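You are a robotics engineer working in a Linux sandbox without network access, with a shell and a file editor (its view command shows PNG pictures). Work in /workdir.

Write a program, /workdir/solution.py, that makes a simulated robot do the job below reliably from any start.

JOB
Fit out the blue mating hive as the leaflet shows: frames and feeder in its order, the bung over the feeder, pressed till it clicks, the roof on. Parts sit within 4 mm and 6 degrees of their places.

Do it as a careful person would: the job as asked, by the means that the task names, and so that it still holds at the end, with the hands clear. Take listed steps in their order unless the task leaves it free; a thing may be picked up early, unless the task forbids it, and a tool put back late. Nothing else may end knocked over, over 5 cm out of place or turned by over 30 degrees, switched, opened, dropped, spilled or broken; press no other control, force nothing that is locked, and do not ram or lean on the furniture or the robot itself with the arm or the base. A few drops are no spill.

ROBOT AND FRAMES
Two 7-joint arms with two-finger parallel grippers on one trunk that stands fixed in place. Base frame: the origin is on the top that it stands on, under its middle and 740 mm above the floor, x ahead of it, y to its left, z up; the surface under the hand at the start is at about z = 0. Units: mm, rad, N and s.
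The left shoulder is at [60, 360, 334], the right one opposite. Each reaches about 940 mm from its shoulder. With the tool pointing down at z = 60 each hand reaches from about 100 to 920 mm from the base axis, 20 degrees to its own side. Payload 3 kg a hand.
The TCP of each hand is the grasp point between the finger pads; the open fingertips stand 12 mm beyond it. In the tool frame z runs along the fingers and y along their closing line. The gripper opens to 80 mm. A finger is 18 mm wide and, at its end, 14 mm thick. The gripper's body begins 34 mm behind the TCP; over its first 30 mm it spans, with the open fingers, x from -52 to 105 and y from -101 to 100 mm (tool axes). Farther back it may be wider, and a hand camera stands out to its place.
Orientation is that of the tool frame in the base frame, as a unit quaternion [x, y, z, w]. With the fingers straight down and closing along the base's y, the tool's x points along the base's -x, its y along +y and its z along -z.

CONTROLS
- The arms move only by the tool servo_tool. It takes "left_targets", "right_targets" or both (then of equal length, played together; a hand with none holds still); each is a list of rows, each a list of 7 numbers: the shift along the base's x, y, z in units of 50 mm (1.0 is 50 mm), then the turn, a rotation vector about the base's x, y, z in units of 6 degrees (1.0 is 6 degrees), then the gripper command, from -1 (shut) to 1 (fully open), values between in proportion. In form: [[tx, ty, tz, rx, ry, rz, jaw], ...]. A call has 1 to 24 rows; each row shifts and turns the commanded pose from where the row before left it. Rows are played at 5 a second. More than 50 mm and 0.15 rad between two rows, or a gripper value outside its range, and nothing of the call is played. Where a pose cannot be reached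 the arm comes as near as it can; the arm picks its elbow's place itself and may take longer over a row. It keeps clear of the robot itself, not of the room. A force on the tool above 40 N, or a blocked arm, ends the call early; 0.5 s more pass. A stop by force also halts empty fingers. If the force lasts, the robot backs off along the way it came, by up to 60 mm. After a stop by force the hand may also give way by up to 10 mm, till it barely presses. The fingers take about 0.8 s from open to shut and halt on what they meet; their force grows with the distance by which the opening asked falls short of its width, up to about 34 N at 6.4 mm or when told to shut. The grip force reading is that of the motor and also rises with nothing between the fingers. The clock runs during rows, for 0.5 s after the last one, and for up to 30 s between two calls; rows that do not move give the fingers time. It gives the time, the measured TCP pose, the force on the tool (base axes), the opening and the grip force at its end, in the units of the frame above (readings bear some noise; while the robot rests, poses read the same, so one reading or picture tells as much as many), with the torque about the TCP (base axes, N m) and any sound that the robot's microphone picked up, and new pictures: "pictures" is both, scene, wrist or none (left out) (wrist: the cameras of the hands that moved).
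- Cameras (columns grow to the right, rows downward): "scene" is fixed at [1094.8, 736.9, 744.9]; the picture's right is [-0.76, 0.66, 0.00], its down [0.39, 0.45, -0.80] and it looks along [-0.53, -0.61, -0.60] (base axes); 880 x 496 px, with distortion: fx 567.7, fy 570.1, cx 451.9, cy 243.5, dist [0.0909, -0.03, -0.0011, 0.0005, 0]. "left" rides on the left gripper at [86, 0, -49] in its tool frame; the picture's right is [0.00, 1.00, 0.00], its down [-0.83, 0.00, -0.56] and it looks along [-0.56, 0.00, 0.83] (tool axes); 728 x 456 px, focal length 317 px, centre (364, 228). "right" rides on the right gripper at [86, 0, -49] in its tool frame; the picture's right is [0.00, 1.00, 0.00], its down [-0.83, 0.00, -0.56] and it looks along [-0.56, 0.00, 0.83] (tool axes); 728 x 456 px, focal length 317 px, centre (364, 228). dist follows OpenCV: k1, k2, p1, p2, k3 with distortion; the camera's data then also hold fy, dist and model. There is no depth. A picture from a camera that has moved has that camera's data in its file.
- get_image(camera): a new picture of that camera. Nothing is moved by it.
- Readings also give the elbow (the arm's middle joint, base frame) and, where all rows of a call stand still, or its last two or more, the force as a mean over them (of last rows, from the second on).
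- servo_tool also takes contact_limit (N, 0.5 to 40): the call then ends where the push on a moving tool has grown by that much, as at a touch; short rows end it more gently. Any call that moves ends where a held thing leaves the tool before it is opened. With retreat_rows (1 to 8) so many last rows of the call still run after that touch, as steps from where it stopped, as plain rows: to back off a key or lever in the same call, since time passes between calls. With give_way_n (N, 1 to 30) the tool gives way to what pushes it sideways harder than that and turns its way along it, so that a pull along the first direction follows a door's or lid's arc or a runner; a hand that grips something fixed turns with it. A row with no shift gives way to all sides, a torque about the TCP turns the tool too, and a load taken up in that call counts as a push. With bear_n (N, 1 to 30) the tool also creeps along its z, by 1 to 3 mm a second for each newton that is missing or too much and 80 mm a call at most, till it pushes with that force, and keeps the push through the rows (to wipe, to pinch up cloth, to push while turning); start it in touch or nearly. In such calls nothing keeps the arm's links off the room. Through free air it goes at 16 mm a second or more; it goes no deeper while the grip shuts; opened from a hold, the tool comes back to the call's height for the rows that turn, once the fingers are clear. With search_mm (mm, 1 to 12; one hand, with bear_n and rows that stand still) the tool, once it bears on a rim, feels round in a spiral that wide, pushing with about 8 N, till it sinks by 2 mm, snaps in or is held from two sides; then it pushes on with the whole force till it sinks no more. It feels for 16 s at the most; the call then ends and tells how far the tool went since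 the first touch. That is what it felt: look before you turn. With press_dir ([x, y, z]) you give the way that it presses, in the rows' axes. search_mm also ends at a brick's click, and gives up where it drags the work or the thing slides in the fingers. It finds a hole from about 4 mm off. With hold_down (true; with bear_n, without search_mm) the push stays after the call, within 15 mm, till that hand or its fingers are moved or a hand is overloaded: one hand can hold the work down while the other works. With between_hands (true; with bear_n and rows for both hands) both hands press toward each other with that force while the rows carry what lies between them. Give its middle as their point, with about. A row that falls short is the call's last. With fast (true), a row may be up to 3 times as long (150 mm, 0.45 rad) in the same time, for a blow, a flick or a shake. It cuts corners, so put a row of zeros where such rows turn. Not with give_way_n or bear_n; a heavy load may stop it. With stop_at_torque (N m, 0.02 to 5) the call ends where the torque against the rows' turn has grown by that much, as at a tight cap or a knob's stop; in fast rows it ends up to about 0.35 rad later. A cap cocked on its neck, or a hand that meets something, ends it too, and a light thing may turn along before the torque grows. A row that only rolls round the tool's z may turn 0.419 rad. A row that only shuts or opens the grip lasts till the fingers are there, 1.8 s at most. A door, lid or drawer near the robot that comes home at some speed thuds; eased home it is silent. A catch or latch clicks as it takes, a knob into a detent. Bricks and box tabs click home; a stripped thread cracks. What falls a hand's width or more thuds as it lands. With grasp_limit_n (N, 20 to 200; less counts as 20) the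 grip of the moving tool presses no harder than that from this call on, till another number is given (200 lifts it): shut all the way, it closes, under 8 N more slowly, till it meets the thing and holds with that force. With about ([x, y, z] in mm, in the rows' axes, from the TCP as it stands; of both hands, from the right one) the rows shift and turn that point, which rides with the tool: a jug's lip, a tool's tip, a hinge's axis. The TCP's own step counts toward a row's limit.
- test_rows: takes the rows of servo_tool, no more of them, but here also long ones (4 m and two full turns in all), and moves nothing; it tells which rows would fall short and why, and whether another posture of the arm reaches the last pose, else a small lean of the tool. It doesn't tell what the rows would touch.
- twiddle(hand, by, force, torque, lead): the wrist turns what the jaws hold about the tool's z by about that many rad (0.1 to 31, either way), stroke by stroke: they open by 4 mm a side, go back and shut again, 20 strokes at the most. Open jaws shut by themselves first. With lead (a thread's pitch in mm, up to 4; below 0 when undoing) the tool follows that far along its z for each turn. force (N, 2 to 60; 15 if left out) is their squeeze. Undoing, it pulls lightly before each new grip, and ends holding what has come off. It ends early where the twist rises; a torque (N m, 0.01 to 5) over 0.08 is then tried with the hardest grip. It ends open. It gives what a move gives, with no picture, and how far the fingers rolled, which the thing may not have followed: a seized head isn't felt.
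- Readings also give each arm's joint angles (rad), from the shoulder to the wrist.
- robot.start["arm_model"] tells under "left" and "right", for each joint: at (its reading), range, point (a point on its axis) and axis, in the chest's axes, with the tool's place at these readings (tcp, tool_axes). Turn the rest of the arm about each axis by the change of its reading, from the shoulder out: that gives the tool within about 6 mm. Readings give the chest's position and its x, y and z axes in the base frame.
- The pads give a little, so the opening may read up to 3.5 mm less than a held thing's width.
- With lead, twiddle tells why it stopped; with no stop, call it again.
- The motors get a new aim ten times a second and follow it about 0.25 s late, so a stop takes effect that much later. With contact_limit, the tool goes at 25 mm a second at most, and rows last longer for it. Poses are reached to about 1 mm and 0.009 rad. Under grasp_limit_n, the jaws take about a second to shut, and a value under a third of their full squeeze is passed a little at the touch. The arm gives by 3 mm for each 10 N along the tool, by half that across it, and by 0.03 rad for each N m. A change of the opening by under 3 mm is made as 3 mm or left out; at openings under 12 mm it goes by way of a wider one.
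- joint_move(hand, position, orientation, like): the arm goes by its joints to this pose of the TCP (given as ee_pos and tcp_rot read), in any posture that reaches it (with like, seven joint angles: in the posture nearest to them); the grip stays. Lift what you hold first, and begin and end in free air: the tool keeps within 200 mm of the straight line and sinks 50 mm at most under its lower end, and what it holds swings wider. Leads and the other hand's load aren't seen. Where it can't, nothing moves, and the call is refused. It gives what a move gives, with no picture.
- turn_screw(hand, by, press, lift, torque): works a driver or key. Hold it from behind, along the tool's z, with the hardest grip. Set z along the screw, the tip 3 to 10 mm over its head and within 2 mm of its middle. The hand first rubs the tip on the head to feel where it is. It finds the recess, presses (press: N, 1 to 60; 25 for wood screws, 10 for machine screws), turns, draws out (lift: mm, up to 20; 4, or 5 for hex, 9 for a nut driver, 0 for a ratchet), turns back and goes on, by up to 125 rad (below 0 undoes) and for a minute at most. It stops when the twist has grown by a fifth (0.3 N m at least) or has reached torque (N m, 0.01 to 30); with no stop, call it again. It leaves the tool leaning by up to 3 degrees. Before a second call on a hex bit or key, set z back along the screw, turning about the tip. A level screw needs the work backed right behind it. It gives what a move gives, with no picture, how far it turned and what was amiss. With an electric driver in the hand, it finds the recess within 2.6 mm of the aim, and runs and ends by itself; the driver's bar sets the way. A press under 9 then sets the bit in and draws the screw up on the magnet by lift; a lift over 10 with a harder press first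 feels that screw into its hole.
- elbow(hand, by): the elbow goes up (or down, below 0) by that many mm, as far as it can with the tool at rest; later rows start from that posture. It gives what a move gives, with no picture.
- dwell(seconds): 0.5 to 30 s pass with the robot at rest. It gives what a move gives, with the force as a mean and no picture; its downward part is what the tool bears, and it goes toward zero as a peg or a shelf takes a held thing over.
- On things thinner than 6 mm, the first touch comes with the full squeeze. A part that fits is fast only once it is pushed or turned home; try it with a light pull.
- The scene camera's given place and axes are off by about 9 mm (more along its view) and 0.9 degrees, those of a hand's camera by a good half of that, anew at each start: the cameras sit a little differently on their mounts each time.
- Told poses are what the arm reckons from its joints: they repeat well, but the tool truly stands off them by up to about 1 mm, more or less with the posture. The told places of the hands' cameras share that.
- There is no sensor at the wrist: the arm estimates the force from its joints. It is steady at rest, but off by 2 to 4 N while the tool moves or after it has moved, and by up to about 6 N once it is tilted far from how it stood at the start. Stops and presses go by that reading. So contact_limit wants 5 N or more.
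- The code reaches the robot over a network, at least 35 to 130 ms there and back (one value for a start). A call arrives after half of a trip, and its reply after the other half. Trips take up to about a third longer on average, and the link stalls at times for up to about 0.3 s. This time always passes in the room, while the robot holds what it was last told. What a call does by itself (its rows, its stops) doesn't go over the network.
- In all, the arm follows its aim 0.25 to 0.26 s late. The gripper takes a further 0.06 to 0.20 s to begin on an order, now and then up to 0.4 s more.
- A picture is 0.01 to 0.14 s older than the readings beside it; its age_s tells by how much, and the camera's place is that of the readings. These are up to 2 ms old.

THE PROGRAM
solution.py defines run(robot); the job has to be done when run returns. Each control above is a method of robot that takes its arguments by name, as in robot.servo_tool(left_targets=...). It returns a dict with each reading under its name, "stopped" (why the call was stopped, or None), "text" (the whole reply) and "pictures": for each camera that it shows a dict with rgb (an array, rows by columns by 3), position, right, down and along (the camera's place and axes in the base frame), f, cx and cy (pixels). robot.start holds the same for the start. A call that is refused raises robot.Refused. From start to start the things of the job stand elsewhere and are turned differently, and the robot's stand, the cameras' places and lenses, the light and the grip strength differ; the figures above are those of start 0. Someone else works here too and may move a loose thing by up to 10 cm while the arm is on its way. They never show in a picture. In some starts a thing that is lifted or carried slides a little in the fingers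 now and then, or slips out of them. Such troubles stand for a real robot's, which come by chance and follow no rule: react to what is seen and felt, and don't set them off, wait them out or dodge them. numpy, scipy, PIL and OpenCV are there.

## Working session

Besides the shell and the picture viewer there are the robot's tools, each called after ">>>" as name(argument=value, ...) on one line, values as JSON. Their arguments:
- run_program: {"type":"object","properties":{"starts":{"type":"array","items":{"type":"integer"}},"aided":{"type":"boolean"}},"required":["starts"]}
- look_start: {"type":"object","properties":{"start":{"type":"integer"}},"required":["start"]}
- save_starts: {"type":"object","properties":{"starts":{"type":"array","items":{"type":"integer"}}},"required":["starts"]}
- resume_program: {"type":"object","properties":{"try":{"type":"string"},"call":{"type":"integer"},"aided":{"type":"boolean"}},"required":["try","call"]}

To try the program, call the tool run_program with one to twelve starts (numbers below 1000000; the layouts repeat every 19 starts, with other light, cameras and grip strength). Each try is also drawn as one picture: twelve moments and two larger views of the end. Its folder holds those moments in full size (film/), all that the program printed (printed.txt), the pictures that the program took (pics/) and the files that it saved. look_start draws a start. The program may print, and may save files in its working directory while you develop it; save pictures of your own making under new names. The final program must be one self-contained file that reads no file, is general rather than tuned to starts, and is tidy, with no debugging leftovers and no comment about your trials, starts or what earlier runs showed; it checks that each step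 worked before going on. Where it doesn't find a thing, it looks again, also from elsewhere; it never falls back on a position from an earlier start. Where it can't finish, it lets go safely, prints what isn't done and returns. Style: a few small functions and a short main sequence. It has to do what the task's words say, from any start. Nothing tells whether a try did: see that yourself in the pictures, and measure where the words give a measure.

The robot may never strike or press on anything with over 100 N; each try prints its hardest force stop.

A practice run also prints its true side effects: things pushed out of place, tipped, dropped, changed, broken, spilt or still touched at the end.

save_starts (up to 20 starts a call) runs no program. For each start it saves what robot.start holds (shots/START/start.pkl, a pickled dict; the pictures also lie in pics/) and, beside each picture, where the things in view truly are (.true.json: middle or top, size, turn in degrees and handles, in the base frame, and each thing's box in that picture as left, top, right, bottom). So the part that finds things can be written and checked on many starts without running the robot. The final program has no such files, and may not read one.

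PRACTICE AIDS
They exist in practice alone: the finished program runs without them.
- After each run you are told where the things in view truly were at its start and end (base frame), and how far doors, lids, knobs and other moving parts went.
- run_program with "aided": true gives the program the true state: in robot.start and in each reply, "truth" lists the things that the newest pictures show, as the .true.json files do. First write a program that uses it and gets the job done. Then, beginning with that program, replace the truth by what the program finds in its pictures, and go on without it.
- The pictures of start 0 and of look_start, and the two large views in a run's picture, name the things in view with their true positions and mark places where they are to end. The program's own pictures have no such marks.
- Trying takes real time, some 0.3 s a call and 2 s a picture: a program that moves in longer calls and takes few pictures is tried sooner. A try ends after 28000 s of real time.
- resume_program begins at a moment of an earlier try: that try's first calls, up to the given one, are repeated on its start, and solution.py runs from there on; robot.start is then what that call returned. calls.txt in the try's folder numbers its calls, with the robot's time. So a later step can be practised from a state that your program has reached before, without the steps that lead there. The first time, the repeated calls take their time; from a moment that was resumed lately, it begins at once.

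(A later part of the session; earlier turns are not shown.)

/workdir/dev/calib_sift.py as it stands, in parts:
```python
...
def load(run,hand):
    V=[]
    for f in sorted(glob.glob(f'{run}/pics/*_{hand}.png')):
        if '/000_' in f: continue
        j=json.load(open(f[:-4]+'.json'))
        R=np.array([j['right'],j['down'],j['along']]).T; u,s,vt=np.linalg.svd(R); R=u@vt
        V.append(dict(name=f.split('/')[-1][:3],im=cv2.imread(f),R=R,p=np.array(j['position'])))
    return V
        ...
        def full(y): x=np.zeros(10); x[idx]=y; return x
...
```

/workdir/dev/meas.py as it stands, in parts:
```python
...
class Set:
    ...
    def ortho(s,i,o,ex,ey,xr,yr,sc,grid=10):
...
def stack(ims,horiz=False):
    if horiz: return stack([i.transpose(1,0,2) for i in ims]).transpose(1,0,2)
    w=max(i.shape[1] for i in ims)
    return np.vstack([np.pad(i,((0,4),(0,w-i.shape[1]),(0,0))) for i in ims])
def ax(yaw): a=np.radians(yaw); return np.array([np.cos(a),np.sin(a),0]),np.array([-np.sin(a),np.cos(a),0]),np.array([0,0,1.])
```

View /workdir/v/a.png

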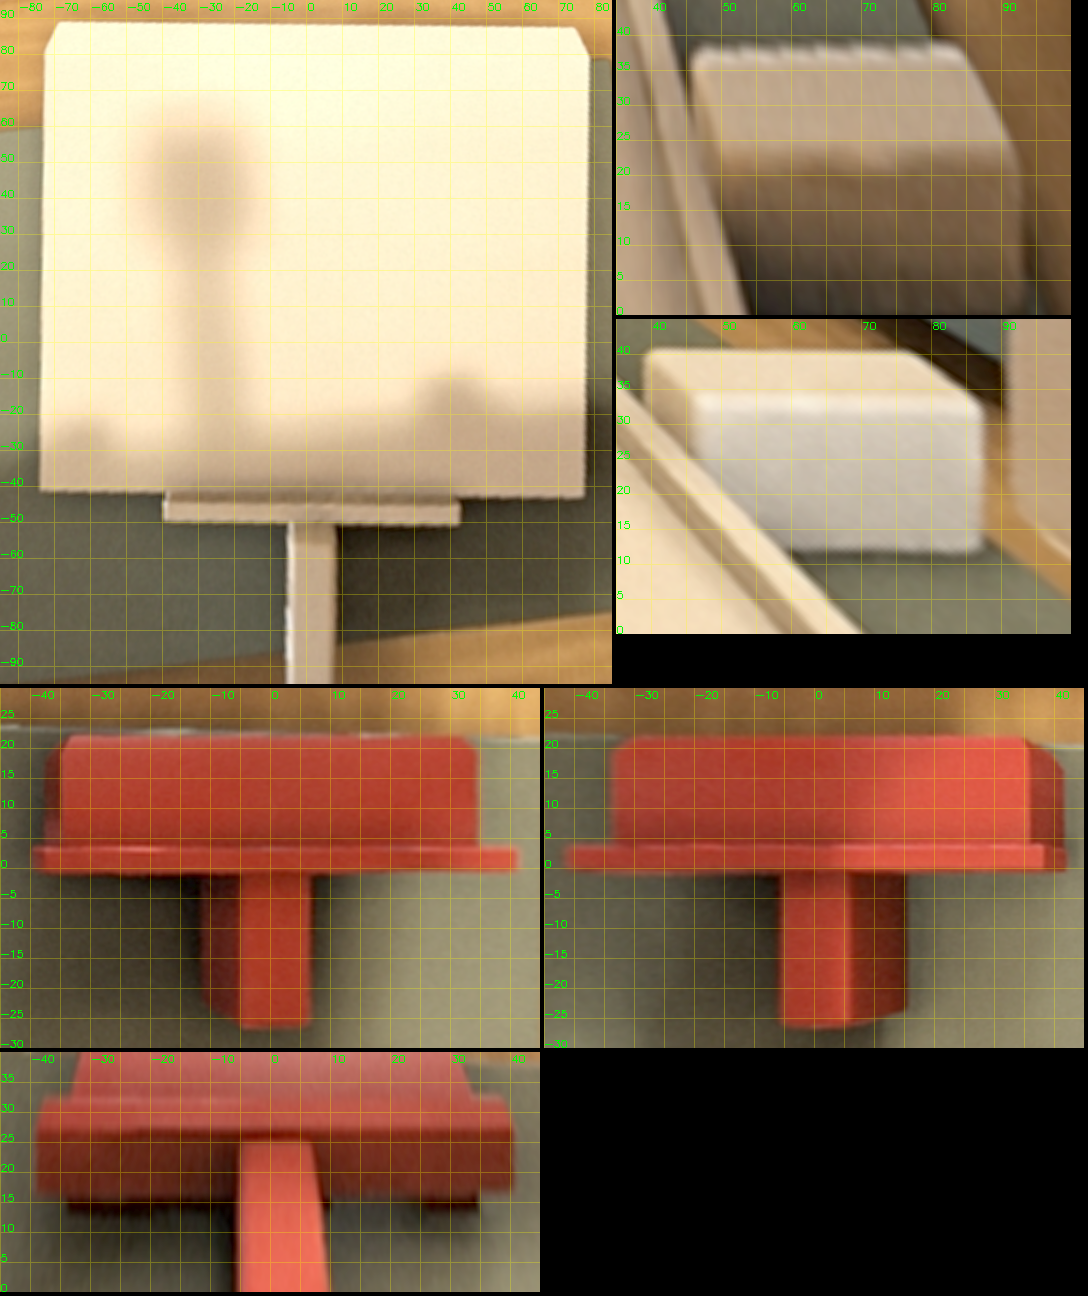

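```bash
cd /workdir; cat > v/t.py <<'E'
import sys; sys.path.insert(0,'/workdir/dev')
from meas import *
S=Set('runs/003_start0')
ex,ey,ez=ax(-175); c=np.array([628,-197,0])
a=S.ortho(42,c-7*ex,ey,ez,(-30,30),(5,95),5,5)
a2=S.ortho(47,c+82*ez,ey,ex,(-30,30),(-25,25),5,5)
a3=S.ortho(25,c-7*ex,ey,ez,(-30,30),(5,95),5,5)
a4=S.ortho(45,c+82*ez,ey,ex,(-30,30),(-20,20),5,5)
ex,ey,ez=ax(90); c=np.array([488,-191,0])
b=S.ortho(20,c,ex,ez,(-30,30),(5,65),5,5)
b2=S.ortho(50,c+43*ez,ex,ey,(-30,30),(-25,25),5,5)
ex,ey,ez=ax(90); c=np.array([601,441,18])
d=S.ortho(84,c,ex,ey,(-135,135),(-78,78),3.2)
ex,ey,ez=ax(-76); c=np.array([536,-438,88])
e=S.ortho(62,c,ex,ey,(-70,70),(-25,25),3.2)
cv2.imwrite('v/a.png',stack([stack([a,a3,stack([a2,a4]),stack([b,b2])],True),stack([d,e],True)]))
E
python3 v/t.py
```

```text
(no output)
```

View /workdir/v/a.png

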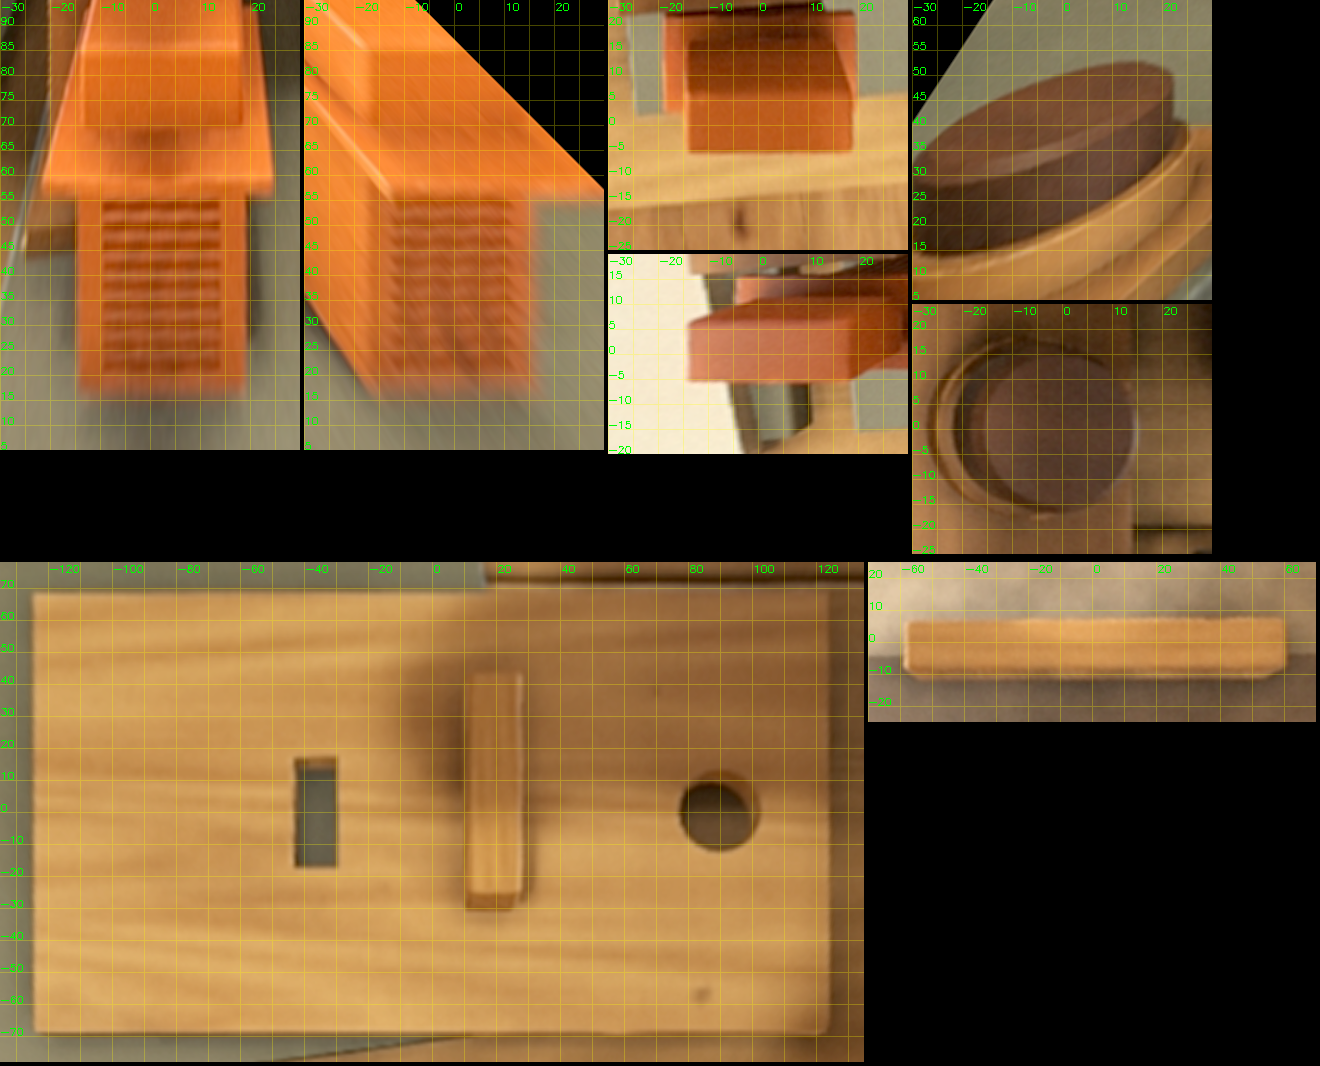

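```bash
cd /workdir; python3 -c "
import cv2, numpy as np
ims=[]
for i in range(19):
  for h in ('right','left'):
    im=cv2.imread(f'shots/{i}/pics/000_{h}.png')[:400]
    im=cv2.resize(im,None,fx=.33,fy=.33,interpolation=cv2.INTER_AREA); cv2.putText(im,f'{i}{h[0]}',(2,125),0,.45,(255,255,0),1); ims.append(im)
while len(ims)%6: ims.append(ims[0]*0)
cv2.imwrite('v/a.png',np.vstack([np.hstack(ims[i:i+6]) for i in range(0,len(ims),6)]))
"
```

```text
(no output)
```

View /workdir/v/a.png

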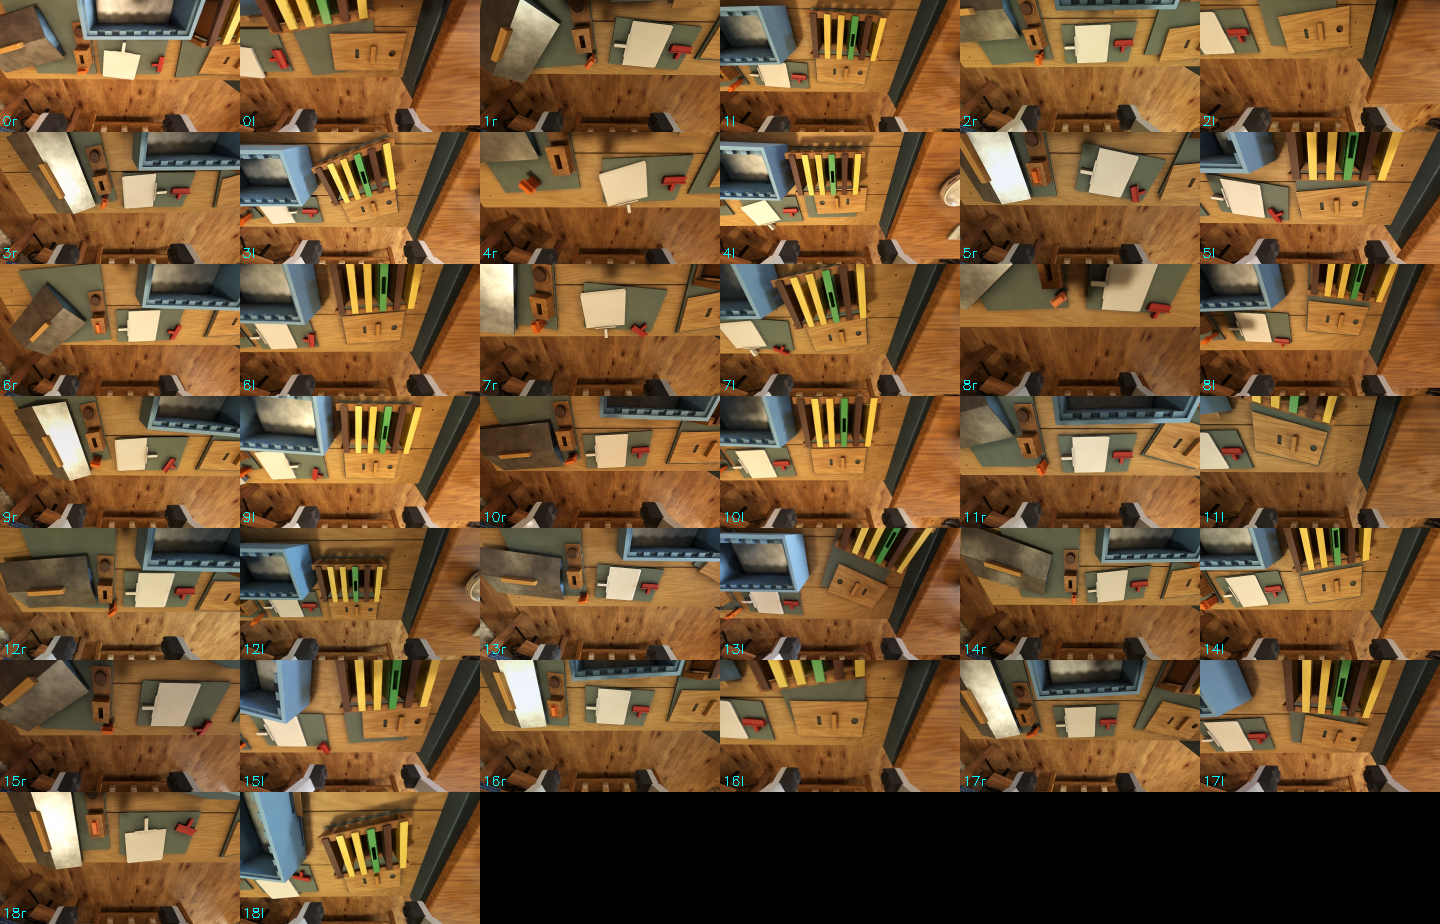

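```bash
cd /workdir; cat > dev/p1_geom.py <<'E'
"""Fits out the mating hive: floor slide, entrance block, frames, crown board, queen cage, bung, roof.

Parts are found by fitting models of their edges to the hand cameras' pictures. Poses are 4 x 4
matrices in mm; angles given to helpers are in degrees.
"""
import cv2
import numpy as np
from scipy.spatial import ConvexHull
from scipy.spatial.transform import Rotation

inv = np.linalg.inv
norm = np.linalg.norm


# ---------------------------------------------------------------- poses

def pose(x=0., y=0., z=0., yaw=0., pitch=0., roll=0.):
    T = np.eye(4)
    T[:3, :3] = Rotation.from_euler('ZYX', [yaw, pitch, roll], degrees=True).as_matrix()
    T[:3, 3] = x, y, z
    return T


def twist(step):
    """The pose for a shift (mm) and a rotation vector (degrees)."""
    T = np.eye(4)
    T[:3, :3] = cv2.Rodrigues(np.radians(step[3:]))[0]
    T[:3, 3] = step[:3]
    return T


def untwist(T):
    return np.r_[T[:3, 3], Rotation.from_matrix(T[:3, :3]).as_rotvec(degrees=True)]


def apply(T, points):
    return np.asarray(points, float) @ T[:3, :3].T + T[:3, 3]


def heading(T):
    return np.degrees(np.arctan2(T[1, 0], T[0, 0]))


def wrap(angle):
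    return (angle + 180) % 360 - 180


def apart(A, B):
    """Distance (mm) and angle (degrees) between two poses."""
    step = untwist(inv(A) @ B)
    return norm(step[:3]), norm(step[3:])


# ---------------------------------------------------------------- shapes

def prism(outline, low, high, axes=(0, 1, 2)):
    corners = np.zeros((2, len(outline), 3))
    corners[:, :, axes[:2]] = outline
    corners[:, :, axes[2]] = [[low], [high]]
    return corners


def rectangle(x0, x1, y0, y1):
    return [(x0, y0), (x1, y0), (x1, y1), (x0, y1)]


def circle(x, radius):
    return [(x + radius * np.cos(a), radius * np.sin(a)) for a in np.arange(24) * np.pi / 12]


def box(x0, x1, y0, y1, z0, z1):
    return prism(rectangle(x0, x1, y0, y1), z0, z1)


def loop(outline, level, axes=(0, 1, 2)):
    ring = prism(outline, level, level, axes)[0]
    return list(zip(ring, np.roll(ring, -1, 0)))


def tongue(half, length, cut_x, cut_y):
    """Outline of a plate whose leading corners are cut off."""
    right = [(half, 0), (half, length - cut_y), (half - cut_x, length)]
    return right + [(-x, y) for x, y in right[::-1]]


class Shape:
    """Convex solids, whose edges count where they form the outline, and lines that always count."""

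    def __init__(self, solids, lines=(), colour=None, spacing=4., cores=()):
        self.colour = colour
        self.corners = np.concatenate([s.reshape(-1, 3) for s in [*solids, *cores]])
        self.planes = [np.unique(ConvexHull(s.reshape(-1, 3)).equations.round(6), axis=0)
                       for s in [*solids, *cores]]
        edges = [(a, b, True) for a, b in lines]
        for low, high in solids:
            for starts, ends in ((low, np.roll(low, -1, 0)), (high, np.roll(high, -1, 0)), (low, high)):
                edges += [(a, b, False) for a, b in zip(starts, ends)]
        points, tangents, marked = [], [], []
        for a, b, mark in edges:
            a, b = np.array(a, float), np.array(b, float)
            count = max(1, int(norm(b - a) / spacing))
            points += [a + (b - a) * (k + .5) / count for k in range(count)]
            tangents += [(b - a) / norm(b - a)] * count
            marked += [mark] * count
        self.points, self.tangents, self.marked = np.array(points), np.array(tangents), np.array(marked)

    def entry(self, T, eye, targets):
        """How far along each ray from eye (0) to its target (1) the shape begins; inf for a miss."""
        back = inv(T)
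        eye = apply(back, eye)
        rays = apply(back, targets) - eye
        first = np.full(len(rays), np.inf)
        for planes in self.planes:
            slope = rays @ planes[:, :3].T + 1e-12
            cross = -(planes[:, :3] @ eye + planes[:, 3]) / slope
            enter = np.where(slope < 0, cross, 0).max(1)
            leave = np.where(slope > 0, cross, np.inf).min(1)
            first = np.minimum(first, np.where(enter < leave, enter, np.inf))
        return first

E
cat > dev/p3_fit.py <<'E'

# ---------------------------------------------------------------- seeing

def ramp(value, low, high):
    return np.clip((value - low) / (high - low), 0, 1)


def likeness(rgb, colour):
    """0 to 1 for each pixel: how well it suits the named colour."""
    r, g, b = np.moveaxis(np.log(rgb + 6), -1, 0)
    warm, pale = r - g, b - g
    if colour == 'blue':
        return ramp(b - r + .5 * (g - r), -.12, .08)
    if colour == 'white':
        return ramp(warm, .32, .22) * ramp(pale, -.45, -.3) * ramp(warm, -.05, .02) * ramp(g, 4.2, 4.8)
    if colour == 'red':
        return ramp(warm, .6, .9) * ramp(pale, -.55, -.35)
    if colour == 'orange':
        return ramp(warm, .65, .85) * ramp(pale, -.4, -.6)
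    if colour == 'yellow':
        return ramp(warm, .36, .26) * ramp(warm, -.1, 0) * ramp(pale, -.3, -.5)
    if colour == 'green':
        return ramp(warm, -.1, -.3) * ramp(pale, -.2, -.4)
    if colour == 'brown':
        return ramp(warm, .2, .35) * ramp(pale, -.55, -.35) * ramp(g, 4.8, 4.4)
    return np.zeros_like(r)


class View:
    """One picture of a hand camera; eye is the camera's told pose, and mount corrects it."""

    def __init__(self, picture, mount, opening=80.):
        self.rgb = picture['rgb'].astype(np.float32)
        self.focus, self.centre = picture['f'], np.array([picture['cx'], picture['cy']]) - .5
        self.told = pose(*picture['position'])
        axes = np.array([picture['right'], picture['down'], picture['along']]).T
        self.told[:3, :3] = Rotation.from_matrix(axes).as_matrix()
        self.tool = self.told @ inv(CAMERA)
        self.mount = mount
        self.fingers = [(FINGER, self.tool @ pose(yaw=turn) @ pose(y=opening / 2)) for turn in (0, 180)]

    @property
    def eye(self):
        return self.told @ self.mount

    def project(self, points, eye=None):
        local = apply(inv(self.eye if eye is None else eye), points)
        return local[..., :2] / np.maximum(local[..., 2:], 1) * self.focus + self.centre

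    def inside(self, pixels, margin=4):
        return ((pixels > margin) & (pixels < np.array(self.rgb.shape[1::-1]) - margin)).all(-1)

    def sample(self, pixels):
        pixels = pixels.astype(np.float32)
        return cv2.remap(self.rgb, pixels[..., 0], pixels[..., 1], cv2.INTER_LINEAR,
                         borderMode=cv2.BORDER_REPLICATE)


def visible_edges(view, shape, T, blockers):
    """The shape's edge points that this view should show: index, pixel, outward normal, on the outline."""
    eye = view.eye
    points = apply(T, shape.points)
    pixels = view.project(points)
    along = view.project(points + shape.tangents @ T[:3, :3].T) - pixels
    ranges = norm(points - eye[:3, 3], axis=1)
    keep = view.inside(pixels) & (norm(along, axis=1) * ranges > .25 * view.focus)
    keep &= (points - eye[:3, 3]) @ eye[:3, 2] > 20
    for other, place in [(shape, T), *view.fingers, *blockers]:
        keep[keep] = other.entry(place, eye[:3, 3], points[keep]) > 1 - .8 / ranges[keep]
    index = np.flatnonzero(keep)
    normals = along[index] @ [[0, 1], [-1, 0]] / norm(along[index], axis=1, keepdims=True)
    aside = normals @ eye[:3, :2].T * (ranges[index, None] / view.focus * .7)
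    covered = [np.isfinite(shape.entry(T, eye[:3, 3], points[index] + s * aside)) for s in (1, -1)]
    normals[covered[0]] *= -1
    outline = covered[0] != covered[1]
    use = np.where(shape.marked[index], covered[0] & covered[1], outline)
    return index[use], pixels[index[use]], normals[use], outline[use]


def match_edges(view, shape, T, reach, blockers=()):
    """Pairs model edge points with picture edges up to reach pixels off; also counts those looked for."""
    index, pixels, normals, outline = visible_edges(view, shape, T, blockers)
    if not len(index):
        return index, pixels, normals, 0
    offsets = np.arange(-2 * int(reach) - 8, 2 * int(reach) + 9) / 2
    across = pixels[:, None] + offsets[:, None] * normals[:, None]
    along = (normals @ [[0, 1], [-1, 0]])[:, None]
    profile = sum(view.sample(across + s * along) for s in (-1.5, 0, 1.5)) / 3
    change = norm(profile[:, 4:] - profile[:, :-4], axis=2)
    before, step, after = change[:, 3:-5], change[:, 4:-4], change[:, 5:-3]
    contrast = step / (norm(profile[:, 6:-6], axis=2) + 60)
    suits = likeness(profile, shape.colour)
    border = np.where(outline[:, None], suits[:, 1:-11] * (1 - suits[:, 11:-1]), 0)
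    score = np.sqrt(contrast) * (.25 + border) * np.exp(-(offsets[6:-6] / reach) ** 2)
    score *= (step >= before) & (step > after) & (contrast > .035)
    pick = np.arange(len(index)), score.argmax(1)
    bend = np.minimum(before[pick] - 2 * step[pick] + after[pick], -1e-6)
    shift = offsets[6:-6][pick[1]] + .25 * (before[pick] - after[pick]) / bend
    found = score[pick] > 0
    return index[found], (pixels + shift[:, None] * normals)[found], normals[found], len(index)


def solve(residuals, sigma, start, softness):
    """Robust least squares for parameters that have a zero-mean prior of the given spread."""
    x = start.copy()
    for _ in range(3):
        r = residuals(x)
        J = np.array([(residuals(x + 1e-3 * e) - r) / 1e-3 for e in np.eye(len(x))]).T
        weighted = J.T / (1 + (r / softness) ** 2) ** 2 / (2 * softness) ** 2
        x -= np.linalg.solve(weighted @ J + np.diag(sigma ** -2.), weighted @ r + x / sigma ** 2)
    return x

E
cat > dev/dims.py <<'E'
import sys; sys.path.insert(0,'/workdir/dev')
import json,glob,pickle
exec(open('/workdir/dev/p1_geom.py').read())
CAMERA=np.eye(4); CAMERA[:3,:3]=np.array([[0,1,0],[-np.cos(.5986),0,-np.sin(.5986)],[-np.sin(.5986),0,np.cos(.5986)]]).T; CAMERA[:3,3]=86,0,-49
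FINGER=Shape([box(-11,11,-2,17,-14,14),prism([(3,-14),(17,-14),(33,-45),(3,-45)],-13,13,(1,2,0))])
exec(open('/workdir/dev/p3_fit.py').read())
def loadviews(run,mounts):
    V={}
    for f in sorted(glob.glob(f'{run}/pics/*.png')):
        n,h=f.split('/')[-1][:-4].split('_')
        if h=='scene' or n=='000': continue
        j=json.load(open(f[:-4]+'.json')); j['rgb']=cv2.imread(f)[...,::-1]
        V[int(n)]=View(j,mounts[h]); V[int(n)].hand=h
    return V
def draw(v,items,crop=True,sc=2,reach=2):
    im=cv2.resize((255*(v.rgb[...,::-1]/255)**.7).astype(np.uint8),None,fx=sc,fy=sc,interpolation=cv2.INTER_CUBIC); A=[]
    for sh,T in items:
        i,px,n,o=visible_edges(v,sh,T,()); A.append(px)
        for p in px: cv2.circle(im,tuple(((p+.5)*sc*16-8).astype(int)),16,(255,255,0),-1,cv2.LINE_AA,4)
    A=np.vstack(A)
    if crop and len(A):
        a=np.maximum(A.min(0)-12,0)*sc; b=(A.max(0)+12)*sc; im=im[int(a[1]):int(b[1]),int(a[0]):int(b[0])]
    return im
def stack(ims,horiz=False):
    if horiz: return stack([i.transpose(1,0,2) for i in ims]).transpose(1,0,2)
    w=max(i.shape[1] for i in ims)
    return np.vstack([np.pad(i,((0,4),(0,w-i.shape[1]),(0,0))) for i in ims])
def flow(ims,W=1500):
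    rows=[[]]
    for i in ims:
        if rows[-1] and sum(j.shape[1]+4 for j in rows[-1])+i.shape[1]>W: rows.append([])
        rows[-1].append(i)
    return stack([stack(r,True) for r in rows])
def fitdims(make,P,T0,views,sp=3.,slack=(.4,.1),Tsig=(3,3,.3,.05,.05,2),reaches=(6,4,3,2,2),fixed=()):
    keys=[k for k in P if k not in fixed]; nk=len(keys)
    sigma=np.r_[[sp]*nk,Tsig,np.tile([slack[0]]*3+[slack[1]]*3,len(views))]; x=np.zeros(len(sigma)); m0=[v.mount.copy() for v in views]
    cur=lambda x:{**P,**{k:P[k]+x[i] for i,k in enumerate(keys)}}
    for reach in reaches:
        sh=make(**cur(x)); T=T0@twist(x[nk:nk+6]); xr=x.copy()
        dP=[]
        for i in range(nk):
            for e in (1e-4,-1e-4):
                y=x.copy(); y[i]+=e; q=make(**cur(y)).points
                if len(q)==len(sh.points): dP.append((q-sh.points)/e); break
            else: dP.append(sh.points*0)
        dP=np.array(dP).reshape(nk,-1,3) if nk else np.zeros((0,len(sh.points),3))
        for k,v in enumerate(views): v.mount=m0[k]@twist(x[nk+6+6*k:nk+12+6*k])
        M=[match_edges(v,sh,T,reach) for v in views]
        def res(y):
            pts=apply(T0@twist(y[nk:nk+6]),sh.points+np.tensordot(y[:nk]-xr[:nk],dP,1))
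            return np.concatenate([((v.project(pts[i],v.told@m0[k]@twist(y[nk+6+6*k:nk+12+6*k]))-px)*n).sum(1) for k,(v,(i,px,n,c)) in enumerate(zip(views,M))])
        x=solve(res,sigma,x,reach/2.5)
    r=res(x); T=T0@twist(x[nk:nk+6]); sh=make(**cur(x))
    print(make.__name__,{k:round(float(a),1) for k,a in cur(x).items()},'pose',T[:3,3].round(1),heading(T).round(2),'med',np.median(abs(r)).round(2),'inl',(abs(r)<1).sum(),'/',sum(m[3] for m in M))
    ims=[draw(v,[(sh,T)]) for v in views]
    print('   slack max',abs(x[nk+6:].reshape(-1,6)).max(0).round(2))
    for k,v in enumerate(views): v.mount=m0[k]
    return ims,cur(x),T
XZ=(0,2,1); YZ=(1,2,0)
def hive(hx=134,hy=78,top=157,ix=125,iy=69,bot=10,sx=76.5,s0=19,s1=28,e0=35,e1=105,ez0=42,ez1=60,l0=29,l1=113,ly=96,lz0=36,lz1=42):
    return Shape([box(-hx,hx,-hy,hy,bot,top),box(l0,l1,-ly,-hy,lz0,lz1)],
      loop(rectangle(-hx,hx,-hy,hy),top)+loop(rectangle(-ix,ix,-iy,iy),top)+loop(rectangle(-sx,sx,s0,s1),-hy,XZ)+loop(rectangle(e0,e1,ez0,ez1),-hy,XZ)[1:]+loop(rectangle(l0,l1,-ly,-hy),lz1)+loop(rectangle(l0,l1,-ly,-hy),lz0),'blue',5)
def slide(hx=75.5,L=130,cx=3,cy=8,t=7,lx=40,ly=6,lz0=0,lz=14,gx=6,gy=46,gz0=0,gz=22):
    return Shape([prism(tongue(hx,L,cx,cy),0,t),box(-lx,lx,-ly,0,lz0,lz),box(-gx,gx,-gy,-ly,gz0,gz)],(),'white',3)
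def block(hx=34.5,L=19,cx=2,cy=3,t=16,lx=39,ly=4,lz0=3,lz=20,gx=6,gy=30,gz0=0,gz=18):
    return Shape([prism(tongue(hx,L,cx,cy),0,t),box(-lx,lx,-ly,0,lz0,lz),box(-gx,gx,-gy,-ly,gz0,gz)],(),'red',2)
def cage(bx=6.5,by=16.5,fx=11,fy=22,f0=46,f1=49,tx=6,ty=16.5,top=72,b0=0):
    return Shape([box(-bx,bx,-by,by,b0,f0),box(-fx,fx,-fy,fy,f0,f1),box(-tx,tx,-ty,ty,f1,top)],(),'orange',2)
def bung(r=17,z0=8,z1=22):
    return Shape([prism(circle(0,r),z0,z1)],(),'brown',2)
def crown(hx=124,hy=68.5,t=8,g0=11,g1=25,gy=35,gz=28,s0=-43,s1=-29,sy=17.5,cx=90,r=12.5):
    return Shape([box(-hx,hx,-hy,hy,0,t),box(g0,g1,-gy,gy,t,gz)],loop(rectangle(s0,s1,-sy,sy),t)+loop(circle(cx,r),t)+loop(rectangle(g0,g1,-gy,gy),gz),None,4)
def roof(hx=146,hy=92,ez=20,rz=58,gx=60,gy=7,g0=56,gz=78,sx=143,sy=87,s0=0):
    return Shape([prism([(-hy,ez),(hy,ez),(0,rz)],-hx,hx,YZ),box(-gx,gx,-gy,gy,g0,gz),box(-sx,sx,-sy,sy,s0,ez)],loop(rectangle(-gx,gx,-gy,gy),gz)+loop(rectangle(-hx,hx,-hy,hy),ez)[::2]+[((s*hx,t*hy,ez),(s*hx,0,rz)) for s in (1,-1) for t in (1,-1)]+[((-hx,0,rz),(hx,0,rz))],None,4)
def frame(hx=9,hy=67,t=12):
    return Shape([box(-hx,hx,-hy,hy,-t,0)],loop(rectangle(-hx,hx,-hy,hy),0),None,3)
import inspect
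def defaults(f): return {k:p.default for k,p in inspect.signature(f).parameters.items()}
if __name__=='__main__':
    cal=pickle.load(open('runs/003_start0/cal.pkl','rb'))
    V=loadviews('runs/003_start0',{h:twist(np.r_[x[:3],np.degrees(x[3:6])]) for h,x in cal.items()})
    out={}
    for make,T,ids in [(hive,pose(401,-5,0,90.4),[3,6,8,11,15,18,20,27,37]),(slide,pose(612,-42,10,-97.4)@pose(y=-42),[3,8,15,18,20,25,27,30,32,37,42,47,50]),(block,pose(620,115,10,1)@pose(y=4),[8,25,27,30,32,35,37]),
        (cage,pose(628,-197,10,-175),[25,30,42,45,47,50,57,62]),(bung,pose(488,-191,21),[11,15,20,45,50,52,57,62]),(crown,pose(601,441,10,90),[74,79,81,84,86,89]),(roof,pose(536,-438,10,-76),[3,6,11,42,47,52,57,59,62]),
        (frame,pose(431,294,116,98),[74,76,79,81]),(frame,pose(425,334,116,98),[74,76,79,81]),(frame,pose(420,374,116,98),[74,76,79,81])]:
        ims,P,T=fitdims(make,defaults(make),T,[V[i] for i in ids]); out.setdefault(make.__name__,[]).extend(ims)
    pickle.dump(out,open('v/dims.pkl','wb'))
    cv2.imwrite('v/a.png',flow(out['block'][2:]+out['cage'][:6]+out['bung'][2:6]+out['frame'][:3]+out['frame'][4:7]))
E
time python3 dev/dims.py
```

```text
hive {'hx': 133.9, 'hy': 77.8, 'top': 157.3, 'ix': 124.5, 'iy': 69.3, 'bot': 12.0, 'sx': 76.1, 's0': 20.2, 's1': 29.5, 'e0': 34.6, 'e1': 105.8, 'ez0': 42.0, 'ez1': 61.6, 'l0': 28.5, 'l1': 112.2, 'ly': 95.2, 'lz0': 38.1, 'lz1': 43.8} pose [ 4.015e+02 -5.300e+00  1.000e-01] 90.31 med 0.16 inl 2555 / 2633
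   slack max [0.12 0.24 0.25 0.1  0.05 0.04]
slide {'hx': 75.7, 'L': 130.0, 'cx': 3.4, 'cy': 8.0, 't': 7.2, 'lx': 39.9, 'ly': 4.5, 'lz0': 0.3, 'lz': 12.9, 'gx': 6.1, 'gy': 45.6, 'gz0': 1.1, 'gz': 20.7} pose [570.  -38.5  10.6] -97.69 med 0.18 inl 1956 / 2126
   slack max [0.35 0.24 0.45 0.07 0.13 0.06]
block {'hx': 35.4, 'L': 18.7, 'cx': 2.2, 'cy': 3.0, 't': 14.5, 'lx': 38.7, 'ly': 4.3, 'lz0': 6.2, 'lz': 19.9, 'gx': 5.8, 'gy': 29.9, 'gz0': 0.9, 'gz': 17.4} pose [620.4 118.8  10.2] 1.12 med 0.32 inl 840 / 992
   slack max [0.13 0.27 0.24 0.06 0.05 0.04]
cage {'bx': 6.5, 'by': 17.0, 'fx': 11.2, 'fy': 22.4, 'f0': 47.7, 'f1': 50.2, 'tx': 6.3, 'ty': 16.0, 'top': 71.9, 'b0': 3.0} pose [ 627.5 -198.8   10.1] -175.09 med 0.37 inl 529 / 873
   slack max [0.24 0.28 0.14 0.04 0.05 0.05]
bung {'r': 16.9, 'z0': 7.9, 'z1': 21.1} pose [ 488.5 -192.3   21. ] -0.05 med 0.26 inl 527 / 600
   slack max [0.35 0.21 0.07 0.07 0.07 0.06]
crown {'hx': 124.0, 'hy': 68.5, 't': 8.4, 'g0': 11.3, 'g1': 25.8, 'gy': 34.0, 'gz': 28.4, 's0': -42.8, 's1': -29.2, 'sy': 17.2, 'cx': 90.2, 'r': 12.7} pose [600.9 440.7  10.1] 90.11 med 0.13 inl 1167 / 1265
   slack max [0.07 0.22 0.31 0.04 0.04 0.03]
roof {'hx': 146.4, 'hy': 92.4, 'ez': 24.1, 'rz': 57.0, 'gx': 59.7, 'gy': 7.2, 'g0': 56.0, 'gz': 77.8, 'sx': 144.6, 'sy': 86.9, 's0': 0.6} pose [ 535.2 -438.9   10. ] -75.67 med 0.2 inl 1759 / 2030
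   slack max [0.35 0.23 0.2  0.06 0.08 0.06]
frame {'hx': 9.3, 'hy': 67.3, 't': 10.0} pose [430.3 293.8 116.1] 97.82 med 0.18 inl 564 / 613
   slack max [0.16 0.15 0.07 0.04 0.04 0.01]
frame {'hx': 9.3, 'hy': 67.1, 't': 10.0} pose [424.8 333.6 116.1] 97.83 med 0.14 inl 553 / 566
   slack max [0.13 0.16 0.06 0.04 0.03 0.01]
frame {'hx': 9.2, 'hy': 67.3, 't': 10.0} pose [419.3 373.3 116.1] 97.81 med 0.23 inl 515 / 613
   slack max [0.11 0.17 0.04 0.04 0.02 0.02]
real	0m7.046s
user	0m10.582s
sys	0m0.705s
```

View /workdir/v/a.png

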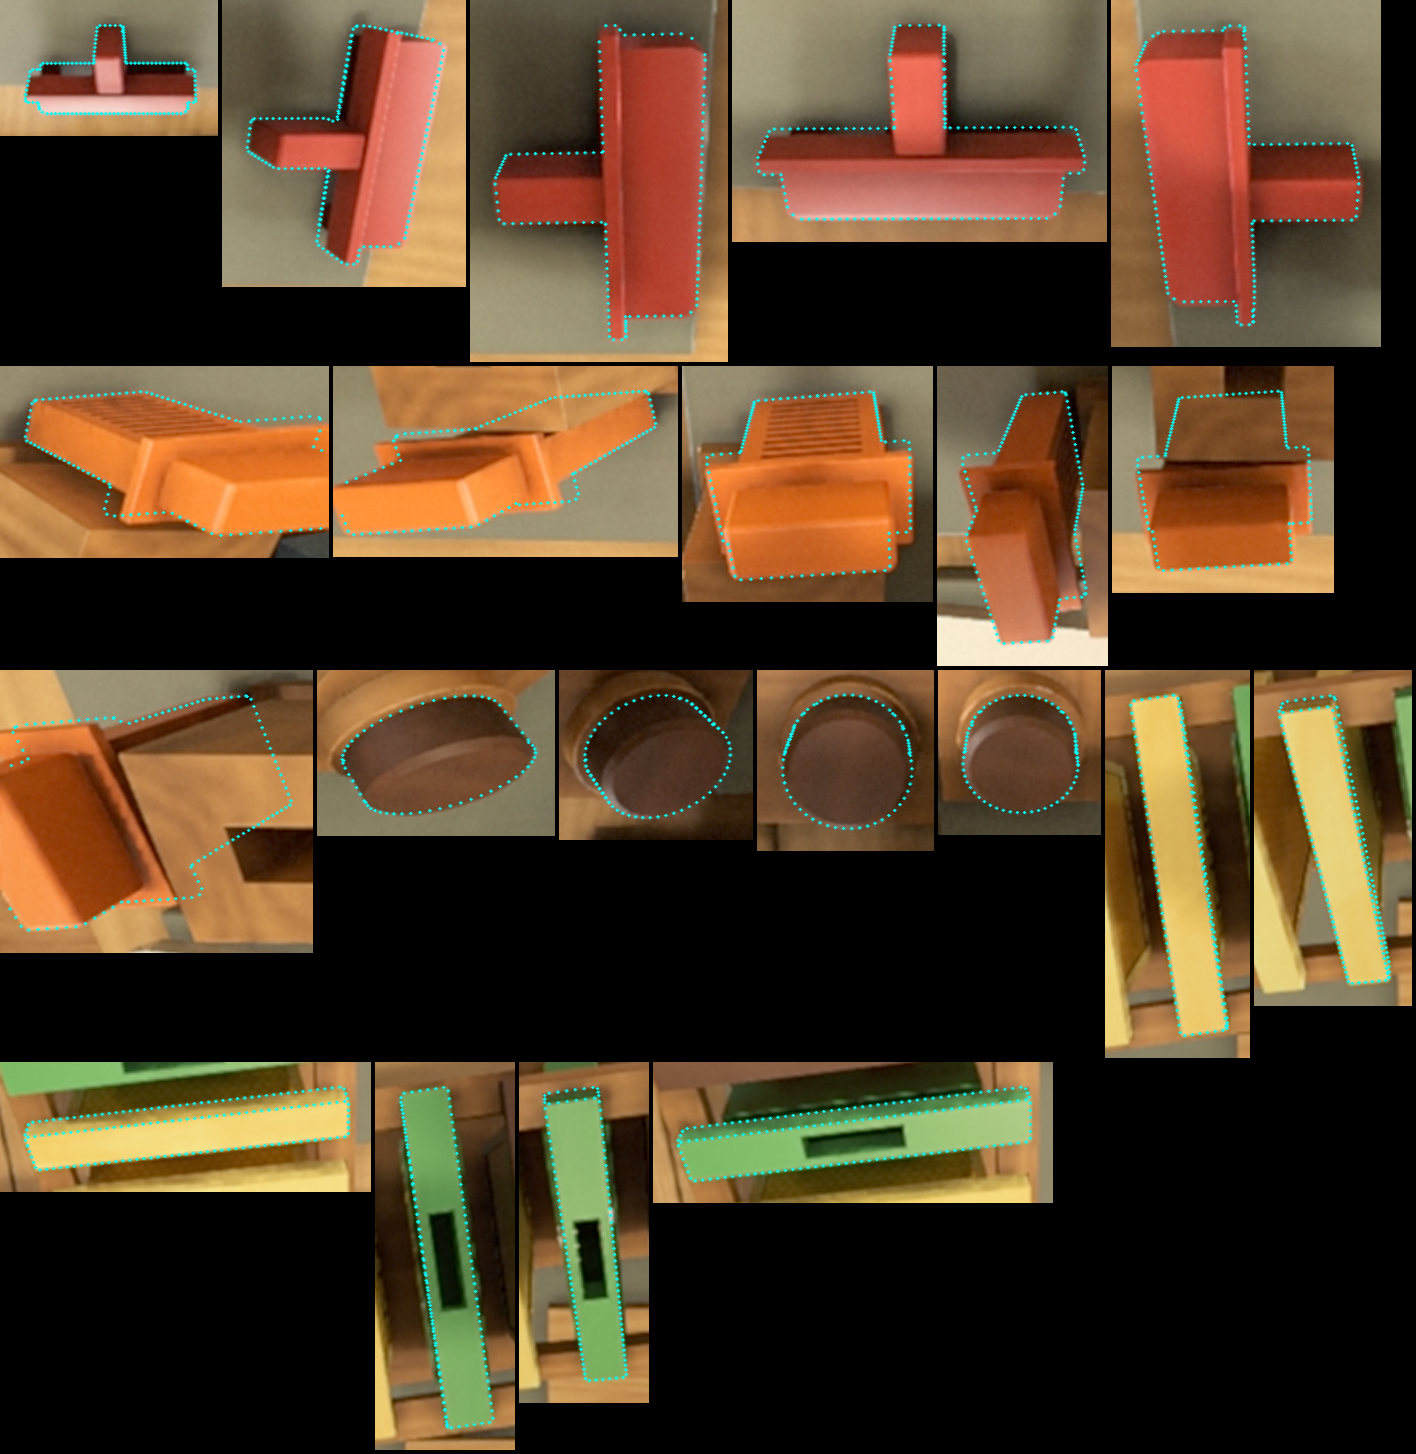

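```bash
cd /workdir; cat > dev/armx.py <<'E'
import time
DOWN=pose(pitch=180)
CAMERA=np.eye(4); CAMERA[:3,:3]=np.array([[0,1,0],[-np.cos(.5986),0,-np.sin(.5986)],[-np.sin(.5986),0,np.cos(.5986)]]).T; CAMERA[:3,3]=86,0,-49
FINGER=Shape([box(-11,11,-2,17,-14,14),prism([(3,-14),(17,-14),(33,-45),(3,-45)],-13,13,(1,2,0))])
def tool(x,y,z,yaw=0,pitch=0,roll=0): return pose(x,y,z,yaw,pitch,roll)@DOWN
def angles(T): return Rotation.from_matrix((T@DOWN)[:3,:3]).as_euler('ZYX',degrees=True)
def up(T,dz): return pose(z=dz)@T
class Arm:
    def __init__(s,robot,name):
        s.robot,s.name,s.side=robot,name,1 if name=='left' else -1
        s.jaw=1.; s.mount=np.eye(4); s.read(robot.start); s.aim=s.pose.copy()
    def read(s,r):
        s.reply=r; s.pose=pose(*r[s.name+'_ee_pos']); s.pose[:3,:3]=Rotation.from_quat(r[s.name+'_tcp_rot']).as_matrix()
        s.opening=r[s.name+'_gripper_width']; s.force=np.array(r[s.name+'_force']); s.joints=r[s.name+'_joint angles']
    def bearing(s,T): return np.degrees(np.arctan2(T[1,3]-360*s.side,T[0,3]-60))
    def path(s,goals,step,turn):
        T=s.aim; a=angles(T); now=s.bearing(T)+s.side*np.degrees(s.joints[6]); a[0]=now+wrap(a[0]-now); out=[]
        for G in goals:
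            b=angles(G); mid=s.bearing(G)-45*s.side
            b[0]=a[0]+wrap(b[0]-a[0]) if abs(wrap(b[0]-a[0]))<20 else mid+wrap(b[0]-mid)
            n=int(max(norm(G[:3,3]-T[:3,3])/step,abs(b-a).sum()/turn)+.999) or 1
            out+=[tool(*(T[:3,3]+(G[:3,3]-T[:3,3])*k/n),*(a+(b-a)*k/n)) for k in range(1,n+1)]
            T,a=G,b
        return out
    def move(s,*goals,step=48.,turn=8.3,rest=0,opening=None,tag='',**options):
        if opening is not None: s.jaw=opening/40-1
        poses=s.path(goals,step,turn); poses+=[poses[-1] if poses else s.aim]*rest
        t=time.time(); t0=s.reply['time_s']
        for i in range(0,len(poses),24):
            rows=[]
            for P in poses[i:i+24]:
                rows.append([*((P[:3,3]-s.aim[:3,3])/50).tolist(),*(Rotation.from_matrix(P[:3,:3]@s.aim[:3,:3].T).as_rotvec(degrees=True)/6).tolist(),float(s.jaw)]); s.aim=P
            s.read(s.robot.servo_tool(**{s.name+'_targets':rows},**options))
            if s.reply['stopped']: break
        err=np.r_[s.pose[:3,3]-s.aim[:3,3],Rotation.from_matrix(s.pose[:3,:3]@s.aim[:3,:3].T).as_rotvec(degrees=True)]
        snd=[l for l in s.reply['text'].split('\n') if 'sound' in l or 'click' in l or 'heard' in l]
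        print(s.name[0],tag,s.pose[:3,3].round(1),angles(s.pose).round(1),'err',err.round(1),'f',s.force,'w',s.opening,s.reply[s.name+'_grip_force'],'q7',s.joints[6],'t',s.reply['time_s'],'real %.1f'%(time.time()-t),s.reply['stopped'] or '',snd or '')
        if s.reply['stopped']: s.aim=s.pose.copy()
        return s.reply['stopped']
    def look(s):
        t=time.time(); r=s.robot.get_image(camera=s.name); print('  pic real %.1f'%(time.time()-t))
        return View(r['pictures'][s.name],s.mount,s.opening)
def aimed(target,dist,yaw,pitch):
    T=tool(0,0,0,yaw,pitch); E=T@CAMERA
    T[:3,3]=np.array(target,float)-dist*E[:3,2]-E[:3,3]; return T
np.set_printoptions(suppress=True,linewidth=200)
E
cat > dev/e2.py <<'E'
def run(robot):
    L=Arm(robot,'left'); R=Arm(robot,'right')
    show=(560,-130,330)
    R.move(tool(*show,0),rest=1)
    L.move(aimed((520,-130,360),360,-90,-50),rest=1); L.look()
    R.move(tool(*show,90),rest=1,opening=20); L.look()
    def present(G,w,yaws,dz=0):
        R.move(tool(G[0,3],G[1,3],330,angles(G)[0]),opening=w); R.move(up(G,30)); R.move(G,step=10)
        R.move(rest=1,opening=0,tag='shut'); R.move(up(G,60),step=15,tag='lift'); R.move(tool(G[0,3],G[1,3],330,angles(G)[0]))
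        for i,y in enumerate(yaws):
            R.move(tool(show[0],show[1],show[2]+dz,y),rest=1); L.look()
            if i==0: R.look()
        R.move(tool(G[0,3],G[1,3],330,angles(G)[0]),up(G,30)); R.move(up(G,.5),step=6,tag='down'); R.move(rest=1,opening=w); R.move(up(G,250))
    present(pose(620.4,118.8,10,1.1)@tool(0,-18,14,90),30,(90,0,-90))
    present(tool(488.5,-192.3,43,180),50,(90,),20)
    present(tool(627.5,-198.8,80,95),26,(90,0),20)
    present(tool(535.2,-438.9,82,104.3),36,(0,),120)
    L.move(tool(450,330,350,0))
    G=tool(430.3,293.8,118,7.8)
    L.move(up(G,30),opening=26); L.move(G,step=10); L.move(rest=1,opening=0); L.look(); L.move(up(G,120),step=15); L.move(tool(520,130,400,0),rest=1); L.look()
    R.move(aimed((520,130,340),330,90,-50),rest=1); R.look()
    L.move(tool(520,130,400,-90),rest=1); R.look()
    print(L.reply['text'])
E
cat dev/p1_geom.py dev/armx.py dev/p3_fit.py dev/e2.py > solution.py
```

```text
(no output)
```

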